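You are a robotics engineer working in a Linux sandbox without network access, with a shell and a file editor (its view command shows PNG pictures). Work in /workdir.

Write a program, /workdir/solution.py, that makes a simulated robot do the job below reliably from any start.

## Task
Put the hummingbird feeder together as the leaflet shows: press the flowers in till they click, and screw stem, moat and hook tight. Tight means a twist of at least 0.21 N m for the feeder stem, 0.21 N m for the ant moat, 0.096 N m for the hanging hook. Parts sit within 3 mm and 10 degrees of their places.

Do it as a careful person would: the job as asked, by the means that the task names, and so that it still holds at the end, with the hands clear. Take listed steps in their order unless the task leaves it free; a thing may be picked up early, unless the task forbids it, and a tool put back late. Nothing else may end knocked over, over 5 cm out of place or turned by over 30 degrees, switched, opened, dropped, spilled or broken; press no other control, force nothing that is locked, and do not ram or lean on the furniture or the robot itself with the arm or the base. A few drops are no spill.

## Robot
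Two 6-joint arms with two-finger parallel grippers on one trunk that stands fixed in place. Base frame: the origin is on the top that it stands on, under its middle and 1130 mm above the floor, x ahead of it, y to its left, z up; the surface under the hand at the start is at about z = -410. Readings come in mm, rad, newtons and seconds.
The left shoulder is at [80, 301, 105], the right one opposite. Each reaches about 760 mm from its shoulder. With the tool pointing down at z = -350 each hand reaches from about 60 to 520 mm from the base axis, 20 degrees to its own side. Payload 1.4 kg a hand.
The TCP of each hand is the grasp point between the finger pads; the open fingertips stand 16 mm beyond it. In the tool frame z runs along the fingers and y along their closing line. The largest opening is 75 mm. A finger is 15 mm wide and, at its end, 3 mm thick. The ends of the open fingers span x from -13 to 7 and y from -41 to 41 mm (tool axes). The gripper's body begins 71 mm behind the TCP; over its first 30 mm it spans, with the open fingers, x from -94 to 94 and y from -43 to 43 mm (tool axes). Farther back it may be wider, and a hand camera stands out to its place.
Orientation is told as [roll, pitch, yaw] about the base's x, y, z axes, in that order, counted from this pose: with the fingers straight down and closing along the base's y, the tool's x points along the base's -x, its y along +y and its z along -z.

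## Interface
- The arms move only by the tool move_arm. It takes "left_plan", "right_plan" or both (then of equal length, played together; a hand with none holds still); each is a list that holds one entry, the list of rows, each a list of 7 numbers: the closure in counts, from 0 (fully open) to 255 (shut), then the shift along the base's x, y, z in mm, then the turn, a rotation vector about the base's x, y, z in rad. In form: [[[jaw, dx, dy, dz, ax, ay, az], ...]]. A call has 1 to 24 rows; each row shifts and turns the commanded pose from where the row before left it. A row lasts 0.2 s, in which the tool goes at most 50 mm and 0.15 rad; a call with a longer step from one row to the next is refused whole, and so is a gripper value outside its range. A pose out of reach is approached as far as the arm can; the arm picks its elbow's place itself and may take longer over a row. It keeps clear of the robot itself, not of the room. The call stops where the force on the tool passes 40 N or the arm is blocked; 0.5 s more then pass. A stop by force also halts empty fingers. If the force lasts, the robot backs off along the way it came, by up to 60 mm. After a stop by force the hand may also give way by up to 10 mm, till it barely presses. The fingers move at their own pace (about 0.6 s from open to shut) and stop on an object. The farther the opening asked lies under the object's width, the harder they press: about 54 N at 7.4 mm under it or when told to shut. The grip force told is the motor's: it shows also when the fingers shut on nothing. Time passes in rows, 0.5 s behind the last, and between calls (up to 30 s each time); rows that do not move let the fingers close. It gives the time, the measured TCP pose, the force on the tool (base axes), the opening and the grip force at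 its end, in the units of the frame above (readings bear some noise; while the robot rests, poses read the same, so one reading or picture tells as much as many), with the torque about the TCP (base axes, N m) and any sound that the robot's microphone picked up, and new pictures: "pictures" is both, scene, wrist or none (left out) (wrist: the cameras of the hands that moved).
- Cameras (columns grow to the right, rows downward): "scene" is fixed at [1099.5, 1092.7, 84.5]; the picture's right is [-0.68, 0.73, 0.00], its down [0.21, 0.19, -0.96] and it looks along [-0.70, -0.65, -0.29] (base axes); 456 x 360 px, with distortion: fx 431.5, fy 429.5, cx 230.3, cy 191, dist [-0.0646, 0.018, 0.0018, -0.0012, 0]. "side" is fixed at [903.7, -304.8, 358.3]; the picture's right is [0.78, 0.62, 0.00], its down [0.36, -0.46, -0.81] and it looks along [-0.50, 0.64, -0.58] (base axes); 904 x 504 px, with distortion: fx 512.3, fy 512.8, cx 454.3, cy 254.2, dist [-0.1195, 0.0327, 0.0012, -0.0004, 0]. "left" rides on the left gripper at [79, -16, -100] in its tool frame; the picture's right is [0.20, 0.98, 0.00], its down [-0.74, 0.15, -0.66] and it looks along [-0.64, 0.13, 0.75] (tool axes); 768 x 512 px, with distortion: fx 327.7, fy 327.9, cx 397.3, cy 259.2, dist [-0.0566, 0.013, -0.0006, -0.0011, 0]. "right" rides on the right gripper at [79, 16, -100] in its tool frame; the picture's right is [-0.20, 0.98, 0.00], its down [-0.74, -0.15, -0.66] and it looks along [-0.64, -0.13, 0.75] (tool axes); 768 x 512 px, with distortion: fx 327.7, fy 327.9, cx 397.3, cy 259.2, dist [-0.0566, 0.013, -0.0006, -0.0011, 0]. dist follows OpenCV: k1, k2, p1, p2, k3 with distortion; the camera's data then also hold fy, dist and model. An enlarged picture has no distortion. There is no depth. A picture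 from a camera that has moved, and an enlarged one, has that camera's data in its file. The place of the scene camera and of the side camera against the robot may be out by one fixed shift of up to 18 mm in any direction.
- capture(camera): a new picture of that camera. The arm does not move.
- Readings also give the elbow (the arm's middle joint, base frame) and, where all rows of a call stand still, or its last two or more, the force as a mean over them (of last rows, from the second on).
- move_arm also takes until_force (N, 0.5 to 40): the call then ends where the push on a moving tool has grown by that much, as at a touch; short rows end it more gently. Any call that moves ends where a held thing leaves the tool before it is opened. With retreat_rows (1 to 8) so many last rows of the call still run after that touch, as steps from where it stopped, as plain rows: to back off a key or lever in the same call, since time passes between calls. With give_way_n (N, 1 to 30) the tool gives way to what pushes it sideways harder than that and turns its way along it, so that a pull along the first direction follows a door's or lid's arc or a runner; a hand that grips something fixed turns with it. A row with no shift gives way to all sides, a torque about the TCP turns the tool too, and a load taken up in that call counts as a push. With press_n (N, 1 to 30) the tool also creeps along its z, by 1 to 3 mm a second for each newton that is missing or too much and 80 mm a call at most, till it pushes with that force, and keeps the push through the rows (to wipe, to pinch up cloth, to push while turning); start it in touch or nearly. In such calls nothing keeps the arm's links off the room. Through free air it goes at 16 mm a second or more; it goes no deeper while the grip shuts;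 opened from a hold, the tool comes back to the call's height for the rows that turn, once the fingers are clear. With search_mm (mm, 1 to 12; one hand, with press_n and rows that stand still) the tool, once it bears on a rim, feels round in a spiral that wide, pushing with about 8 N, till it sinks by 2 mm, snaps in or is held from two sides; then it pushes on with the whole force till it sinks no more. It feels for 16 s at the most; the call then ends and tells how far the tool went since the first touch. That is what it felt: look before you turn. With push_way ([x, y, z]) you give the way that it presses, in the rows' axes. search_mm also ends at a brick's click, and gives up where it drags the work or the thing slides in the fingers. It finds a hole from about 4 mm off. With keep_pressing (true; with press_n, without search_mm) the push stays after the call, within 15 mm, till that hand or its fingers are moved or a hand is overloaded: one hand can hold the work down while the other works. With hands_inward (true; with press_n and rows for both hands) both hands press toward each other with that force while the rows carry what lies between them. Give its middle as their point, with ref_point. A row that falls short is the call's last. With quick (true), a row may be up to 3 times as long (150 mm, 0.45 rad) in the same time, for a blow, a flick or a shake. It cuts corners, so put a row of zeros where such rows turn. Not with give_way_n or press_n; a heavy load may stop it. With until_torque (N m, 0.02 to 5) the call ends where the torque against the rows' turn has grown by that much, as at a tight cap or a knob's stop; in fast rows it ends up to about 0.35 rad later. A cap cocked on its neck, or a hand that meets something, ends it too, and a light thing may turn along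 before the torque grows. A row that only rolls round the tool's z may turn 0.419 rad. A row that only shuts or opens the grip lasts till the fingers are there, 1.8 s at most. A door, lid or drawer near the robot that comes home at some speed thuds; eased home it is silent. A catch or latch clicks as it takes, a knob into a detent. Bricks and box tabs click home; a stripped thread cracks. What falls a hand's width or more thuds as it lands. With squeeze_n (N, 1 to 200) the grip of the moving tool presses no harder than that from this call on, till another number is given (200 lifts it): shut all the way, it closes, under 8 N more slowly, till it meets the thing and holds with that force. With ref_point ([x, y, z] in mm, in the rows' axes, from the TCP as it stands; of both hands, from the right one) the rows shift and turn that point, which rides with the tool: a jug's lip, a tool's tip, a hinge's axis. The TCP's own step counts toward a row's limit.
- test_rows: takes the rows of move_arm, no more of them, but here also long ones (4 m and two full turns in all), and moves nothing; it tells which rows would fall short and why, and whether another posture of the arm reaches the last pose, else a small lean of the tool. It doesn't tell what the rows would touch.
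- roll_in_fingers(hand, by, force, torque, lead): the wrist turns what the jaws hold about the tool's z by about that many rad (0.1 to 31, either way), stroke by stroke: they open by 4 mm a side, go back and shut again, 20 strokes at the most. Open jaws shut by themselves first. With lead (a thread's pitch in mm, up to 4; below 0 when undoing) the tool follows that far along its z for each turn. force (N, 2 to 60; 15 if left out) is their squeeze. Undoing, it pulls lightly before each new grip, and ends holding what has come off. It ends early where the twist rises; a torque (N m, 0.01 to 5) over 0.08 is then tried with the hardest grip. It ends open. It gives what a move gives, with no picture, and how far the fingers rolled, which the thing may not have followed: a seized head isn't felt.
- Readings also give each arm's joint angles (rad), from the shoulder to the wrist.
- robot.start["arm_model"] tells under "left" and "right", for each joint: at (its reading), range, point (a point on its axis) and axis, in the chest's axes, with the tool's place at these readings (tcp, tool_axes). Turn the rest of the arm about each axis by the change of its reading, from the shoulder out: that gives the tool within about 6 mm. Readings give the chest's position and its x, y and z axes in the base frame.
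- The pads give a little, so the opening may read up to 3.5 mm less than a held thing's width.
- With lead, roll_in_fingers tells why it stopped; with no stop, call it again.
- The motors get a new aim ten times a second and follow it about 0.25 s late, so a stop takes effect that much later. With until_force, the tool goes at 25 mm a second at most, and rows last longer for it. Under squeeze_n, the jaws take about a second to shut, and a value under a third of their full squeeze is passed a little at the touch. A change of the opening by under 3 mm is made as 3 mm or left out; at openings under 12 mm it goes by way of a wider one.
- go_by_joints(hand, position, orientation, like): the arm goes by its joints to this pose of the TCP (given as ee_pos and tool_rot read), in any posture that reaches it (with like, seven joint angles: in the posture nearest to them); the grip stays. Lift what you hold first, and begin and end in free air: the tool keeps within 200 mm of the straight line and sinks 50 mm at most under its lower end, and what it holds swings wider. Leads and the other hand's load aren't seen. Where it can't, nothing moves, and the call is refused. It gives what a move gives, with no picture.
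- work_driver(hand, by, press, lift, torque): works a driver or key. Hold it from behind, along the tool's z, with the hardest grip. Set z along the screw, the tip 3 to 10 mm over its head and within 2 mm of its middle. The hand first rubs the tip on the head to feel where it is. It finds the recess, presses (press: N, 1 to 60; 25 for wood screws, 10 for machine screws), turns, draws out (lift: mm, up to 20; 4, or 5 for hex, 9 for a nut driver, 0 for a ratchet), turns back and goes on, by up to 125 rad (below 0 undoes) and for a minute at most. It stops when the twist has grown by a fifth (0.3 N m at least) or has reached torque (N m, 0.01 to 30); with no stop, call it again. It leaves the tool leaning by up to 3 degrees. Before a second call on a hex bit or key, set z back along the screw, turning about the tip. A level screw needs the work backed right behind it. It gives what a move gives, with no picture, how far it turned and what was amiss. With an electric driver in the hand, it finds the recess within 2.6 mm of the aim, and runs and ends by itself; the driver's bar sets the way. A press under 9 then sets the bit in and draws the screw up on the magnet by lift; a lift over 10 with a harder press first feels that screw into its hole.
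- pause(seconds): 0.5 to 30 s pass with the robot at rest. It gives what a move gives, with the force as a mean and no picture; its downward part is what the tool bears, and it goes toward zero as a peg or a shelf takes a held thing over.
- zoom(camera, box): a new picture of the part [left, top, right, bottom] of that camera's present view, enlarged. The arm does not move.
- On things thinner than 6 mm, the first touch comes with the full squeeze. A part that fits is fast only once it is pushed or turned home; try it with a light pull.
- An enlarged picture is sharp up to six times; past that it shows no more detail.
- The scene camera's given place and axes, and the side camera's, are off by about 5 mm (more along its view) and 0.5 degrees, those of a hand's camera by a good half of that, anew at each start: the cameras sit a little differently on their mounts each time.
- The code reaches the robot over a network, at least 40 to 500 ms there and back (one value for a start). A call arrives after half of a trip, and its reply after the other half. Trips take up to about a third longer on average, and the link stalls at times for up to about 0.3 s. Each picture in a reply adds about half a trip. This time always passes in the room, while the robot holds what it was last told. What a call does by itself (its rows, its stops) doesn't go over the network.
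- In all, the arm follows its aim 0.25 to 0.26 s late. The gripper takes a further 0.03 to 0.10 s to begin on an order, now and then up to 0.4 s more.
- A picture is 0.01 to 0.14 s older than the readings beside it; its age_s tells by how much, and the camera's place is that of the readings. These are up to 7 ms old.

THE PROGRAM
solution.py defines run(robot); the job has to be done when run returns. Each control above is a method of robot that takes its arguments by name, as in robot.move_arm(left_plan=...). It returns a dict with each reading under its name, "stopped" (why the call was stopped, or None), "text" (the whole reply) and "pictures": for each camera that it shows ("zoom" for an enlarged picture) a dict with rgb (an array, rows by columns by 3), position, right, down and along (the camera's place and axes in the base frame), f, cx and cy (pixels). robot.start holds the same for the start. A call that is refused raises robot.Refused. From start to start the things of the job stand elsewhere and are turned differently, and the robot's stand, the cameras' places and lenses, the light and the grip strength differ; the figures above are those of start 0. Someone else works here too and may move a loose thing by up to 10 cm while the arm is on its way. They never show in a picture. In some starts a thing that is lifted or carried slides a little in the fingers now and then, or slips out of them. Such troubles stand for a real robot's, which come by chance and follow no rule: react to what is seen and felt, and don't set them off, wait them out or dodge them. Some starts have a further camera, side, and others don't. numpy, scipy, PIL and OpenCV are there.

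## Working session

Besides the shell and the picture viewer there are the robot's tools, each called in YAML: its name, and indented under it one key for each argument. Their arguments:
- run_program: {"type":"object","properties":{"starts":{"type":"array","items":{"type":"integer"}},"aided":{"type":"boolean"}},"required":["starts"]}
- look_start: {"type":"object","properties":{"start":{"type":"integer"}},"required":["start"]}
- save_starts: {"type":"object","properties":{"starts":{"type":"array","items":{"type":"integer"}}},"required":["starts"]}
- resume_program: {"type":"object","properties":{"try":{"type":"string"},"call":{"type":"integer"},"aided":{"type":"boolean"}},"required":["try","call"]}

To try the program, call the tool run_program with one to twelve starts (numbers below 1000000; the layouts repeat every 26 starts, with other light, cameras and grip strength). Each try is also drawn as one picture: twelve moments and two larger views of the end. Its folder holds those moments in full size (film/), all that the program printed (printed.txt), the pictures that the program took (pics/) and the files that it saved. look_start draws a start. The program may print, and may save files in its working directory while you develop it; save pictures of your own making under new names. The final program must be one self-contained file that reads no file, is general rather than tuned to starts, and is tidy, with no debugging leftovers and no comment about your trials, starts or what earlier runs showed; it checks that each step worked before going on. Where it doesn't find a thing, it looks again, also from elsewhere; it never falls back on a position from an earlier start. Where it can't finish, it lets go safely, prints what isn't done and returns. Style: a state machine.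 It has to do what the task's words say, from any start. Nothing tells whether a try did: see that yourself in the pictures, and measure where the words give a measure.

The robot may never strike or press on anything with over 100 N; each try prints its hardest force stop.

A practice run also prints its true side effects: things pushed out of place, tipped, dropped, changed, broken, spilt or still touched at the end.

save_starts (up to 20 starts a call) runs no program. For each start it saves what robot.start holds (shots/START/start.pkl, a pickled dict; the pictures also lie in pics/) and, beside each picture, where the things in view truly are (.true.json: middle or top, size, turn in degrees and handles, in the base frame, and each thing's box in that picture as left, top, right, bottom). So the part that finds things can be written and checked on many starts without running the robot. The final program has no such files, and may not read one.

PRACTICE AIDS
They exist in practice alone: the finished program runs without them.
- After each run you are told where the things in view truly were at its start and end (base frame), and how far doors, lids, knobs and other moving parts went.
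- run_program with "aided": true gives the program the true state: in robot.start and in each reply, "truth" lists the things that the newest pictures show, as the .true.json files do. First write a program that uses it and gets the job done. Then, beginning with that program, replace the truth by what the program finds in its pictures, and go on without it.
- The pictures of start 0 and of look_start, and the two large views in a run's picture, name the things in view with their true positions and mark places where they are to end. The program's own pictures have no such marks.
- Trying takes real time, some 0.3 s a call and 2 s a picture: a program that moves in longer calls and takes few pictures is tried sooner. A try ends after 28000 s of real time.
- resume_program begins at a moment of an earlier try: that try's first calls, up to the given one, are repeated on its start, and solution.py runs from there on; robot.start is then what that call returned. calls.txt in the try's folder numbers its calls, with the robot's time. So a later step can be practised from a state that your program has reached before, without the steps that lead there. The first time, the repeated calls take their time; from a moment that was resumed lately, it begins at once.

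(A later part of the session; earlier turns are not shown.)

```bash
cd /workdir/dev; cat p70_plan.py p80_bench.py; cat t9.py; cat rp.py; cat ed.py; cat nt.sh; cat replay.py
```

```text
# ---------------------------------------------------------------- planning

# How a part is held: distance of the hold from its axis, height of the fingertips on it, width
# there, opening on the way, and the tilt of the hand that suits it best.
Grip = namedtuple("Grip", "offset z width opening tilt")
GRIPS = {
    "ring": Grip(88.2, 1.0, 4, 16, 0.0), "guard": Grip(0, 5.5, 26, 42, 0.0),
    "cover": Grip(0, 12.5, 28, 44, 0.0), "flower": Grip(0, 13.0, 24, 33, 0.3),
    "stem": Grip(0, 68.0, 22, 40, 0.0), "shade": Grip(0, 26.5, 26, 42, 0.0),
    "moat": Grip(0, 11.0, 48, 64, 0.0), "hook": Grip(0, 42.0, 3.6, 44, 0.2),
}
# The same for a part that has tumbled; z is the point of its axis that the fingers close on.
HOLDS = {kind: grip._replace(z=grip.z + 4) for kind, grip in GRIPS.items()} | {
    "stem": Grip(0, 52.0, 10, 40, 0.0), "hook": Grip(0, 6.5, 20, 46, 0.0)}
CAMERA_ARM = np.array(list(itertools.product((-15, 98), (-32, 6), (-128, -88))))
SHELF = (170, -45)                         # front and underside of the top that the robot stands on
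WRIST = circle(33, 0, 8).repeat(2, 0) + np.tile([(-44, 0, -100), (-44, 0, -170)], (8, 1))


def planes(points):
    return np.unique(ConvexHull(points).equations.round(3), axis=0)


class Room:
    """Tells how far the hand, with what it holds, stays from some parts and from the table."""

    def __init__(self, hand, parts, opening, load=None):
        self.hand = hand
        self.clouds = [(part, part.pose(surface(part.kind))) for part in parts]
        self.pieces = [*hand_pieces(opening), CAMERA_ARM, WRIST]
        if load is not None:
            rim = circle(load.radius, 0, 12) * 1.04
            self.pieces.append(load.pose(np.vstack([rim, rim + UP * load.height])))
        self.planes = [planes(piece) for piece in self.pieces]

    def gaps(self, joints):
        """The gap between each piece of the hand and the parts, in mm; last, that of the wrist."""
        tool = self.hand.build.tool(joints)
        near = [cloud for part, cloud in self.clouds
                if np.linalg.norm(part.middle - tool([0, 0, -60])) < part.size + 210]
        points = np.vstack([*near, [[0, 0, 1e4]]])
        local = tool.inverse(points)
        gaps = [np.max(local @ faces[:, :3].T + faces[:, 3], 1).min() for faces in self.planes]
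        _, centres, axes = self.hand.chain.frames(joints)
        motors = np.array([centres[3], centres[4] + 25 * axes[4], (centres[2] + 2 * centres[3]) / 3])
        return np.r_[gaps, np.linalg.norm(points[:, None] - motors, axis=2).min() - 58]

    def cramp(self, joints):
        """A price for a posture in which the hand works close to things; inf if it would touch."""
        tool = self.hand.build.tool(joints)
        gaps = self.gaps(joints)
        fingers, rest = gaps[1:3].min(), np.delete(gaps, [1, 2]).min()
        corners = tool(np.vstack([HOUSING, CAMERA_ARM]))
        if tool(np.vstack(self.pieces[1:5]))[:, 2].min() < TABLE_Z:
            return np.inf
        rest = min(rest, corners[:, 2].min() - TABLE_Z)
        if fingers < 1.5 or rest < 5 or self.headroom(joints) < 12:
            return np.inf
        leaflet = np.min(corners[:, 0] + 0.8 * (corners[:, 2] - TABLE_Z)) - 240
        stretch = max(0, 0.75 - joints[2])
        return 1 / min(fingers, 6) + 4 / min(rest, 30) + max(0, -leaflet) / 15 + 4 * stretch ** 2

    def headroom(self, joints):
        """The gap between the hand or the elbow and the top that the robot stands on."""
        x, _, z = self.hand.build.tool(joints)(np.vstack([HOUSING, CAMERA_ARM, WRIST])).T
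        elbow = self.hand.chain.frames(joints)[1][2]
        return min(np.maximum(x - SHELF[0], SHELF[1] - z).min(),
                   np.hypot(max(0, elbow[0] - SHELF[0]), max(0, elbow[2])) - 52)

    def free(self, path, floor):
        corners = np.vstack(self.pieces)
        return all(self.hand.build.tool(joints)(corners)[:, 2].min() > floor
                   and self.gaps(joints).min() > 14 for joints in path)

    def route(self, pose, floor):
        """Postures that take the hand to a pose, over floor and whatever is in the way."""
        hand = self.hand
        start, goal = hand.pose, hand.posture(pose)
        if goal is None:
            return []
        low, high = sorted([start.p[2], pose.p[2]])
        for level in [*np.arange(high, 0, 15), *np.arange(high - 15, low, -15)]:
            up = hand.line(hand.joints, start.shifted(UP * max(0, level - start.p[2])), 22)
            down = hand.line(goal, pose.shifted(UP * max(0, level - pose.p[2])), 18)
            if up and down:
                across = hand.sweep(up[-1], down[-1])
                path = up + up[-1:] + across + down[::-1] + [goal]
                if self.free(across, floor) and min(map(self.headroom, path)) > 6:
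                    return path
        return []


def best_posture(hand, room, choices, rises=(0, 25, 70)):
    """Of some (price, tool pose) choices, the cheapest that can be reached from above."""
    best = (np.inf, None)
    for price, pose in sorted(choices, key=lambda choice: choice[0]):
        if price + 0.3 >= best[0]:
            break
        joints, worst = hand.guess(pose), 0.0
        for rise in rises:
            joints = hand.build.solve(pose.shifted(UP * rise), joints, margin=0.12)
            worst = np.inf if joints is None else max(worst, room.cramp(joints))
            if price + worst >= best[0]:
                break
        else:
            best = (price + worst, pose)
    return best[1]


def grip_for(part):
    return (GRIPS if part.upright else HOLDS)[part.kind]


def grasp_pose(part, heading, tilt, side=1):
    """The tool's pose on a part; the jaws close across the heading."""
    grip, corner = grip_for(part), 3 * abs(np.sin(tilt))
    R = turn(UP * heading) @ turn([0, -tilt, 0]) @ DOWNWARD
    point = part.pose(UP * grip.z + side * grip.offset * R[:, 1] @ part.pose.R * [1, 1, 0])
    if part.upright:
        point[2] += corner
    else:
        point += 5 * R[:, 2]
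        point[2] = max(point[2], max(part.lowest, TABLE_Z) + 1 + corner)
    return Pose(point - R @ PAD_END, R)


def grasp_choices(hand, part):
    """(price, tool pose) for the ways in which a part can be taken."""
    spin, axis = part.pose.spin, part.pose.axis
    headings = {"ring": spin + np.radians(np.arange(0, 360, 60)),
                "flower": spin + np.radians(np.arange(18, 360, 36)),
                "hook": spin + np.radians(np.add.outer([0, 180], [-30, -15, 0, 15, 30]).ravel())}
    outward = hand.bearing(part.pose.p)
    headings = headings.get(part.kind, outward + np.radians(np.arange(-105, 106, 15)))
    if abs(axis[2]) < 0.96 and part.kind != "ring":
        headings = np.arctan2(axis[1], axis[0]) + np.add.outer([0, np.pi], [-0.2, 0, 0.2]).ravel()
    for heading in headings[np.abs(wrap(headings - outward)) < 2.0]:
        for tilt in np.radians(np.arange(-15 if part.upright else -40, 61, 5)):
            for side in (1, -1) if part.kind == "ring" else (1,):
                pose = grasp_pose(part, heading, tilt, side)
                if part.upright:
                    askew = abs(np.sin(heading - spin)) if part.kind == "hook" else 0
                    price = 1.5 * abs(tilt - GRIPS[part.kind].tilt) + askew
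                else:
                    price = 2 * angle_between(pose.axis, -axis) + 2 * abs(pose.R[:, 1] @ axis)
                yield price + 0.15 * abs(wrap(heading - outward)), pose


def place_choices(hand, seat, place):
    """(price, tool pose) for putting a held part at a place, turned any way about its axis."""
    tool = Pose(place.p, turn_onto(UP, place.axis)) @ seat.inverse
    for yaw in np.radians(np.arange(-105, 106, 15)):
        yield 0.15 * abs(yaw), tool.turned(
            turn(place.axis * (hand.bearing(place.p) + yaw - heading_of(tool))), place.p)


def rest_choices(hand, held, others):
    """(price, tool pose) for setting a held part, given in tool axes, down on a free spot.

    What cannot be stood up is laid down with its top toward the arm, for a better grasp.
    """
    points = np.vstack([part.pose(surface(part.kind)) for part in others])[:, :2]
    spots = []
    for bearing, distance in itertools.product(np.radians(np.arange(-50, 51, 10)), (320, 360, 400, 440)):
        place = hand.chain.points[0] * [1, 1, 0] + turn(UP * bearing) @ [distance, 0, TABLE_Z]
        free = min(np.linalg.norm(points - place[:2], axis=1).min(), place[0] - TABLE[0, 0]) - held.radius
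        spots += [(40 / min(free, 100) + max(0, 390 - place[0]) / 30, place)] if free > 25 else []
    for crowding, place in sorted(spots, key=lambda entry: entry[0])[:12]:
        for price, pose in place_choices(hand, held.pose, Pose(place)):
            back = rotvec(turn_onto(pose.axis, -UP))
            most = np.linalg.norm(back)
            laid = [lean for lean in most - np.array([0, 0.3, 0.6]) if lean > held.tipping + 0.25]
            stood = [] if laid and held.kind == "flower" else np.linspace(0, 0.7 * held.tipping, 4)
            for lean in [*stood, *laid]:
                leaning = pose.turned(turn(unit(back) * lean), place)
                part = Part(held.kind, leaning @ held.pose)
                x, y, _ = part.pose.axis @ turn(UP * hand.bearing(place))
                awkward = 5 + lean + 2 * abs(np.arctan2(abs(y), x) - 2.2) if lean in laid else 3 * lean / held.tipping
                yield price + crowding + awkward, leaning.shifted(UP * (TABLE_Z - part.lowest))

# ---------------------------------------------------------------- what stands where

HOLDER_LIFT = 5.0                          # how high the flowers stand in their holder
NUDGE = 115.0                              # how far someone may have moved a thing


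def standing(kind, place):
    return Part(kind, Pose([*place[:2], TABLE_Z + (HOLDER_LIFT if kind == "flower" else 0)]))


class Bench:
    """The feeder so far, the loose parts whose places are known, and those yet to be found."""

    def __init__(self, views, landmarks):
        self.feeder = [part for part in landmarks if part.kind == "dish"]
        self.loose = but(landmarks, *self.feeder)
        self.holder = []
        found = [part.kind for part in landmarks]
        self.unseen = [standing(step.kind, TABLE.mean(0)) for step in STEPS if step.kind not in found]
        if not self.feeder:
            raise Setback("the dish is not in sight")
        for kind in dict.fromkeys(part.kind for part in self.unseen):
            self.seek(views, kind)

    @property
    def things(self):
        return self.feeder + self.loose

    @property
    def obstacles(self):
        return self.things + self.holder

    @property
    def top(self):
        """The height of the feeder as it is so far."""
        return max(part.pose.p[2] + part.height for part in self.feeder)

    @property
    def floor(self):
        """The height above which no loose part is met, wherever it may have been moved."""
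        return TABLE_Z + 14 + max(part.height for part in self.loose + self.unseen + self.feeder[:1])

    def lies_on_feeder(self, part):
        return np.linalg.norm((part.middle - self.feeder[0].middle)[:2]) < 90

    def found(self, part, view):
        if part.upright:
            part.pose = part.pose.levelled(part.middle)
            if part.kind in MARKS:
                find_spin(view, part)
            if part.kind == "flower" and abs(part.pose.p[2] - TABLE_Z - HOLDER_LIFT) < 2:
                self.holder = [standing("socket", part.pose.p)] + [
                    old for old in self.holder if np.linalg.norm(old.pose.p - part.pose.p) > 20]
        if part in self.unseen:
            self.unseen.remove(part)
            self.loose.append(part)

    def lose(self, part):
        self.feeder, self.loose = but(self.feeder, part), but(self.loose, part)
        self.unseen.append(standing(part.kind, part.middle))

    def seek(self, views, kind):
        """Seeks the unseen parts of a kind, standing upright anywhere; tells if any is found."""
        alike = [part for part in self.unseen if part.kind == kind]
        view = search(views, alike[0], self.things)
        if view:
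            self.found(alike[0], view)
            for view in [view, *views]:
                self.seek_near(view, [p for p in alike if p in self.unseen], alike[0].pose.p)
        return view is not None

    def seek_fallen(self, views, part, centre):
        """Seeks a part in any pose about a centre; tells whether it is found."""
        if not find_attitude(views, part, self.things, centre):
            return False
        if part.upright and any(np.linalg.norm((socket.middle - part.middle)[:2]) < 9
                                for socket in self.holder):
            part.pose = standing(part.kind, part.middle).pose
        self.found(part, max(views, key=lambda view: view.frames(centre, -20)))
        return True

    def seek_near(self, view, parts, place=None):
        """Seeks parts round a place, or else round their own; returns those that it finds."""
        seen = []
        for part in parts:
            known = but(self.things, *but(parts, *seen))
            trial = copy.copy(part) if place is None else standing(part.kind, place)
            if measure(view.without(known), trial, known, NUDGE).good:
                part.pose = trial.pose
                self.found(part, view)
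                seen.append(part)
            elif place is not None:
                break
        return seen

    def see_loose(self, view, place):
        """Measures the loose parts round a place anew; returns those that are seen."""
        near = [part for part in self.loose if np.linalg.norm(part.pose.p - place) < 170
                and view.frames(part.middle, 0)]
        upright = [part for part in near if part.upright]
        seen = [part for part in upright if measure(view, part, but(self.things, part), 8).good]
        for part in seen:
            self.found(part, view)
        seen += self.seek_near(view, but(upright, *seen))
        seen += [part for part in but(near, *upright) if see_tumbled(view, part, but(self.things, part))]
        return seen + self.seek_near(view, [p for p in self.unseen if p.kind == "flower"], place)

    def see_feeder(self, view, held=(), close=False):
        """Measures the feeder anew and tells whether it is seen.

        The ring has some play, so it counts only where too little else is in sight.
        """
        first = self.feeder[0].pose
        seats = [first.inverse @ part.pose for part in self.feeder]
        core = [part for part in self.feeder if part.kind != "ring"]
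        cover = [part for part in core if part.kind == "cover"]
        for radius in (0,) if close else (0, 20, NUDGE):
            start = first
            if radius:
                start = first.shifted(spot(view.without(held), self.feeder, radius)[0])
                self.put_feeder(start, seats)
                if cover:
                    trial = copy.copy(cover[0])
                    find_spin(view, trial)
                    start = start.turned(trial.pose.R @ cover[0].pose.R.T)
            for parts, sink in ((core, 0.05), (self.feeder, 2.0))[:1 if close else 2]:
                self.put_feeder(start, seats)
                result = fit(view, parts, [*but(self.things, *parts), *held], 1.5 if close else 5,
                             np.array([3, 3, sink]), 0.002, 0.002 if close or not cover else 0.06)
                note("   feeder", radius, close, len(parts), result.share, round(result.length), first.step_to(result.pose)[:3], np.degrees(first.step_to(result.pose)[5]), truth(core[0]))
                if result.good and result.length > (15 if close else 80):
                    pose = result.pose.levelled(result.pose(UP * 50))
                    self.put_feeder(pose.shifted(UP * (first.p[2] - pose.p[2])), seats)
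                    return True
            self.put_feeder(first, seats)
        return False

    def put_feeder(self, pose, seats):
        for part, seat in zip(self.feeder, seats):
            part.pose = pose @ seat
from rp import *
import io,contextlib,collections
def case(run,i,kind,foot,centre,tilt):
    with contextlib.redirect_stdout(io.StringIO()): H,P,C,get=recorded(run)
    T=truth_parts(C[i][3]);az=np.arctan2(centre[1]-foot[1],centre[0]-foot[0])
    p=Part(kind,Pose(np.array(foot)+UP*TABLE_Z,turn(UP*az)@turn([0,np.radians(tilt),0])@turn(UP*np.pi/2)))
    others=[q for q in T if np.linalg.norm(q.middle[:2]-centre)>25 and (q.kind!=kind or kind=='flower')]
    others+=[standing('socket',q.pose.p) for q in truth_parts(C[47][3]) if q.kind=='flower']
    return H,p,others
CASES=[('26_153',921,'hook',(552.2,413.9,16.7),(558,400),104),('26_15',1049,'hook',(445.7,363.8,7.8),(423,383),55),('26_15',1049,'hook',(445.7,363.8,3),(423,383),72),('26_140',400,'flower',(424.8,458,3),(416,472),54)]
if __name__=='__main__':
  for c in CASES:
    H,p,others=case(*c);room=Room(H,others,HOLDS[p.kind].opening);print(c,'az',np.degrees(wrap(np.arctan2(p.pose.axis[1],p.pose.axis[0])-H.bearing(p.pose.p))).round(),sorted({o.kind for o in others}))
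    print(best_posture(H,room,grasp_choices(H,p)))
    out=collections.defaultdict(list)
    for price,pose in grasp_choices(H,p):
        j=H.build.solve(pose,H.guess(pose),margin=0.12);y=round(np.degrees(wrap(heading_of(pose)-H.bearing(pose.p)))/5)*5;t=round(np.degrees(np.arcsin(-pose.R[2,0])))
        if j is None: continue
        g=room.gaps(j);tool=H.build.tool(j)
        out[round(np.degrees(heading_of(pose)))].append('%d:%s'%(t,'ok' if np.isfinite(room.cramp(j)) else 'T' if tool(np.vstack(room.pieces[1:5]))[:,2].min()<TABLE_Z else 'f%.0f'%g[1:3].min() if g[1:3].min()<1.5 else 'r%d'%np.argmin(np.where(np.isin(np.arange(len(g)),[1,2]),99,g)) if np.delete(g,[1,2]).min()<5 else 'x'))
    for y,v in out.items(): print('  ',y-round(np.degrees(H.bearing(p.pose.p))),' '.join(v))
from replay import *
def program(echo=True):
    G={};exec(''.join(open(f).read() for f in sorted(glob.glob('/workdir/dev/p[0-9][0-9]_*.py'))+['/workdir/dev/d00_dev.py']),G);G['ECHO']=echo;return G
globals().update({k:v for k,v in program().items() if not k.startswith('__')})
def truth_parts(T):
    P=[]
    for t in T:
        k=t['name'].split()[-1];k='flower' if k=='port' else k
        if k in SHAPES and k!='holder': P.append(Part(k,Pose([*t['centre'][:2],t['foot_top_z'][0]],turn([0,0,np.radians(t['yaw'])]))))
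    return P
def draw(view,rgb,parts,others=(),sc=1,reach=4):
    im=cv2.resize(rgb,None,fx=sc,fy=sc,interpolation=cv2.INTER_CUBIC)
    for p in parts:
        e=Edges(view,[p],[q for q in [*parts,*others] if q is not p],1.5)
        if len(e.points)<2: continue
        e.search(reach);m=e.misfit(e.points)
        for uv,f,d in zip(view.project(e.points),e.found,m):
            cv2.circle(im,tuple(((uv+0.5)*sc*16-8).astype(int)),14,(0,255,0) if f and abs(d)<1.5 else (0,0,255),-1,cv2.LINE_AA,4)
    return im
def recorded(run):
    """hand (calibrated), parts, and for each call (1-based): (tool pose, view or None, rgb, truth, reply)"""
    import os
    r=Rep(run);park_right_arm(r);H=Hand(r);f=rundir(run)+'/cal.pkl'
    if os.path.exists(f):
        e,H.table_colour,P=pickle.load(open(f,'rb'));H.build=Build(H.chain,H.build.read_mount,e);parts=[Part(k,Pose(p)) for k,p in P]
    else:
        views,parts=survey(H)[:2];pickle.dump((H.build.errors,H.table_colour,[(p.kind,p.pose.p) for p in parts]),open(f,'wb'))
    H.joints=np.array(r.start['left_joint angles'])[REAL_JOINTS];C={};T=None
    for i,(n,k,rep) in enumerate(r.calls):
        if 'left_joint angles' in rep and n!='zoom' and n!='capture': H.read(rep)
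        T=rep.get('truth') or T
        C[i+1]=(H.pose,H.opening,rep,T)
    def get(i):
        tool,op,rep,T=C[i];pic=list(fat(rep)['pictures'].values())[0];return H.view(pic,tool,op),pic['rgb'],tool
    return H,{p.kind:p for p in parts},C,get
def outline(view,rgb,parts,others=(),sc=1,box=None):
    """all visible contours"""
    im=cv2.resize(rgb,None,fx=sc,fy=sc,interpolation=cv2.INTER_CUBIC);eye=view.pose.p
    for p in parts:
        pts=p.contours(eye,3/view.scale(p.middle)/sc*2)[0];t=first_hit([*parts,*others],eye,unit(pts-eye))[0];pts=pts[t>np.linalg.norm(pts-eye,axis=1)-0.8]
        for uv in view.project(pts): cv2.circle(im,tuple(((uv+0.5)*sc*16-8).astype(int)),10,(0,255,255),-1,cv2.LINE_AA,4)
    return im if box is None else im[box[1]*sc:box[3]*sc,box[0]*sc:box[2]*sc]
def edit(f,*pairs):
    s=open(f).read()
    for a,b in pairs:
        assert s.count(a)==1,(f,a,s.count(a))
        s=s.replace(a,b)
    open(f,'w').write(s)
#!/bin/bash
# nt.sh RUN_START : notes, squeezed
n=$(printf %03d ${1%_*}); sed -e 's/  */ /g' -e 's/\[ /[/g' -e 's/ \]/]/g' -e 's/ \[\]//g' /workdir/runs/${n}_start${1#*_}/notes.txt | cut -c1-${2:-230}
"""python replay.py RUN : runs ../solution.py against the recorded replies"""
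from tl import *
import sys
_G={};exec('import cv2,numpy as np\n'+open('/workdir/dev/d00_dev.py').read(),_G);fat=_G['fatten'];load_calls=_G['load_calls']
class End(BaseException): pass
class Rep:
    replay=1
    class Refused(Exception): pass
    def __init__(s,n,stop=None):
        st,s.calls=load_calls(rundir(n));s.start=fat(st);s.i=0;s.stop=stop
    def __getattr__(s,name):
        def call(**k):
            if s.i>=len(s.calls) or s.i==s.stop: raise End('end')
            n,kk,r=s.calls[s.i];s.i+=1
            if n!=name or kk.get('pictures')!=k.get('pictures'): raise End(f'diverged at {s.i}: {n} vs {name}')
            return fat(r)
        return call
if __name__=='__main__':
    G={};exec(open(sys.argv[2] if len(sys.argv)>2 else '/workdir/solution.py').read(),G);G['ECHO']=True
    try: G['run'](Rep(sys.argv[1]))
    except End as e: print(e)
```

```bash
cd /workdir/dev; cat t7.py; timeout 500 python t7.py 2>&1 | tail -60; cat t5.py; cat t8.py
```

```text
import re,os,numpy as np
for k in ('stem','moat','hook'):
  print(k)
  for d in sorted(os.listdir('../runs')):
    if d[:3] not in('023','026'): continue
    kind=None;rows=[];out=[]
    for l in open('../runs/'+d+'/notes.txt'):
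        m=re.match(r'\[(\d+)\] == (\w+) (\w+)',l)
        if m: kind=m[3]
        m=re.match(r'\[(\d+)\]\s+lower \((.*?)\) (\S+) \[\s*(\S+)\s+(\S+)\s+(\S+?)\s*\] T\((-?\d+) (-?\d+) z(-?\d+) y(-?\d+) t(\d+)',l)
        if m and kind==k: rows.append('%.1f/%s'%(float(m[6]),m[9]))
        elif rows: out.append(' '.join(rows));rows=[]
    if out: print('  ',d,' | '.join(out))
stem
   023_start12 59.2/57 57.6/55
   023_start13 60.4/62 54.9/56 53.9/55
   023_start14 58.4/60 55.0/56 54.8/56
   023_start15 59.8/62 55.3/57 53.7/55
   023_start16 59.6/62 57.8/61
   023_start18 60.0/60 55.0/55 54.7/55
   023_start19 60.1/61 54.7/55 54.4/55
   023_start20 58.7/60 55.0/56 53.4/55
   023_start21 59.7/61 56.0/57 54.0/56
   023_start22 59.8/61 56.0/57 54.4/55
   023_start24 59.9/61 55.4/56 54.4/55
   026_start130 60.2/61 55.8/56 54.6/55
   026_start131 59.9/61 55.8/57 53.8/55
   026_start144 59.6/60 55.4/56 55.0/55
   026_start15 59.5/61 54.3/56 53.3/55
   026_start151 59.9/60 55.6/56 54.5/55
   026_start153 60.0/58 57.6/56
moat
   023_start12 146.8/151 145.2/149
   023_start13 147.2/149 143.0/145 140.0/142
   023_start14 146.7/149 146.6/149 | 146.9/148 141.8/143 141.1/142
   023_start16 146.9/150 143.8/147 139.9/143
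   023_start18 146.9/149 146.7/149 | 146.4/148 143.0/145 140.5/142
   023_start19 146.9/149 142.6/145 139.9/142
   023_start20 147.0/150 142.5/145 139.7/143
   023_start21 146.5/148 142.8/144 141.2/142
   023_start22 146.7/149 142.5/145 140.4/143
   023_start24 147.2/149 142.4/144 141.1/143
   026_start130 146.6/148 142.2/144 140.3/142
   026_start131 146.4/148 141.9/144 140.5/143
   026_start144 146.4/147 141.6/142 141.3/142
   026_start15 146.3/150 145.2/149 | 146.8/147 142.2/143 141.8/143
   026_start151 146.4/146 142.6/143 142.5/143
   026_start153 147.2/149 142.5/145 140.0/142
hook
   023_start13 176.8/177 174.3/174 173.9/174
   023_start14 176.0/178 173.3/176 172.9/175
   023_start16 175.0/175 173.6/174 173.1/174
   023_start18 175.6/174 175.5/174
   023_start19 176.4/176 174.0/174 173.8/174
   023_start20 175.9/176 174.1/174 173.9/174
   023_start21 176.2/177 173.7/174 173.2/174
   023_start22 175.7/178 172.9/175 172.6/174
   023_start24 175.0/175 173.9/174 173.4/174
   026_start130 175.6/176 174.2/174 174.0/174
   026_start131 175.2/175 174.6/174 174.2/174
   026_start144 175.6/178 175.4/178
   026_start151 175.6/176 173.8/174 173.5/174
from rp import *
import sys
H,P,C,get=recorded('26_17')
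ims=[]
for i in (80,100,120):
    v,rgb,tool=get(i);g=Part('guard',P['guard'].pose)
    others=[p for k,p in P.items() if k not in('guard','ring')]
    print(i,g.pose.p,spot(v,[g],8),spot(v,[g],115))
    for start in (spot(v,[g],8)[0],0):
        t=Part('guard',g.pose.shifted(start))
        for slack in (5,1.5):
            r=fit(v,[t],others,slack,np.array([8,8,0.3]),0.008);print('  ',slack,round(r.share,2),round(r.length),t.pose.p)
    ims.append(draw(v,rgb,[t],others))
    print(v.colour[tuple(v.project(t.pose([30,30,3])).astype(int)[::-1])],v.colour[tuple(v.project(t.pose([50,50,0])).astype(int)[::-1])])
cv2.imwrite('/workdir/pics/s1.png',np.hstack(ims[:2])[:,:,::-1])
import re,os,numpy as np,collections
S=collections.defaultdict(list)
for d in sorted(os.listdir('../runs')):
    if d[:3] not in('022','023','024','026'): continue
    kind=None;prev=None
    for l in open('../runs/'+d+'/notes.txt'):
        m=re.match(r'\[(\d+)\] == (\w+) (\w+)',l)
        if m: kind=m[3];st=m[2]
        m=re.match(r'\[(\d+)\]\s+held (\d+) (\S+) \[(.*?)\] \[(.*?)\] T\((-?\d+) (-?\d+) z(-?\d+) y(-?\d+) t(\d+)\) \[(.*?)\]',l)
        if m:
            r=(float(m[3]),np.array(m[4].split(),float),np.array(m[5].split(),float),int(m[8])-float(m[11].split()[2]),int(m[10]))
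            if m[2]=='3': prev=r;S[kind].append(r[0])
            elif r[0]>prev[0]+0.12 and r[0]>0.5 and prev[4]<30: print(d,m[1],st,kind,'%.2f->%.2f'%(prev[0],r[0]),r[1].round(1),r[2].round(1),'zerr %.1f -> %.1f'%(prev[3],r[3]),'t',r[4])
for k,v in S.items(): print(k,len(v),np.percentile(v,[0,2,10,50]))
```

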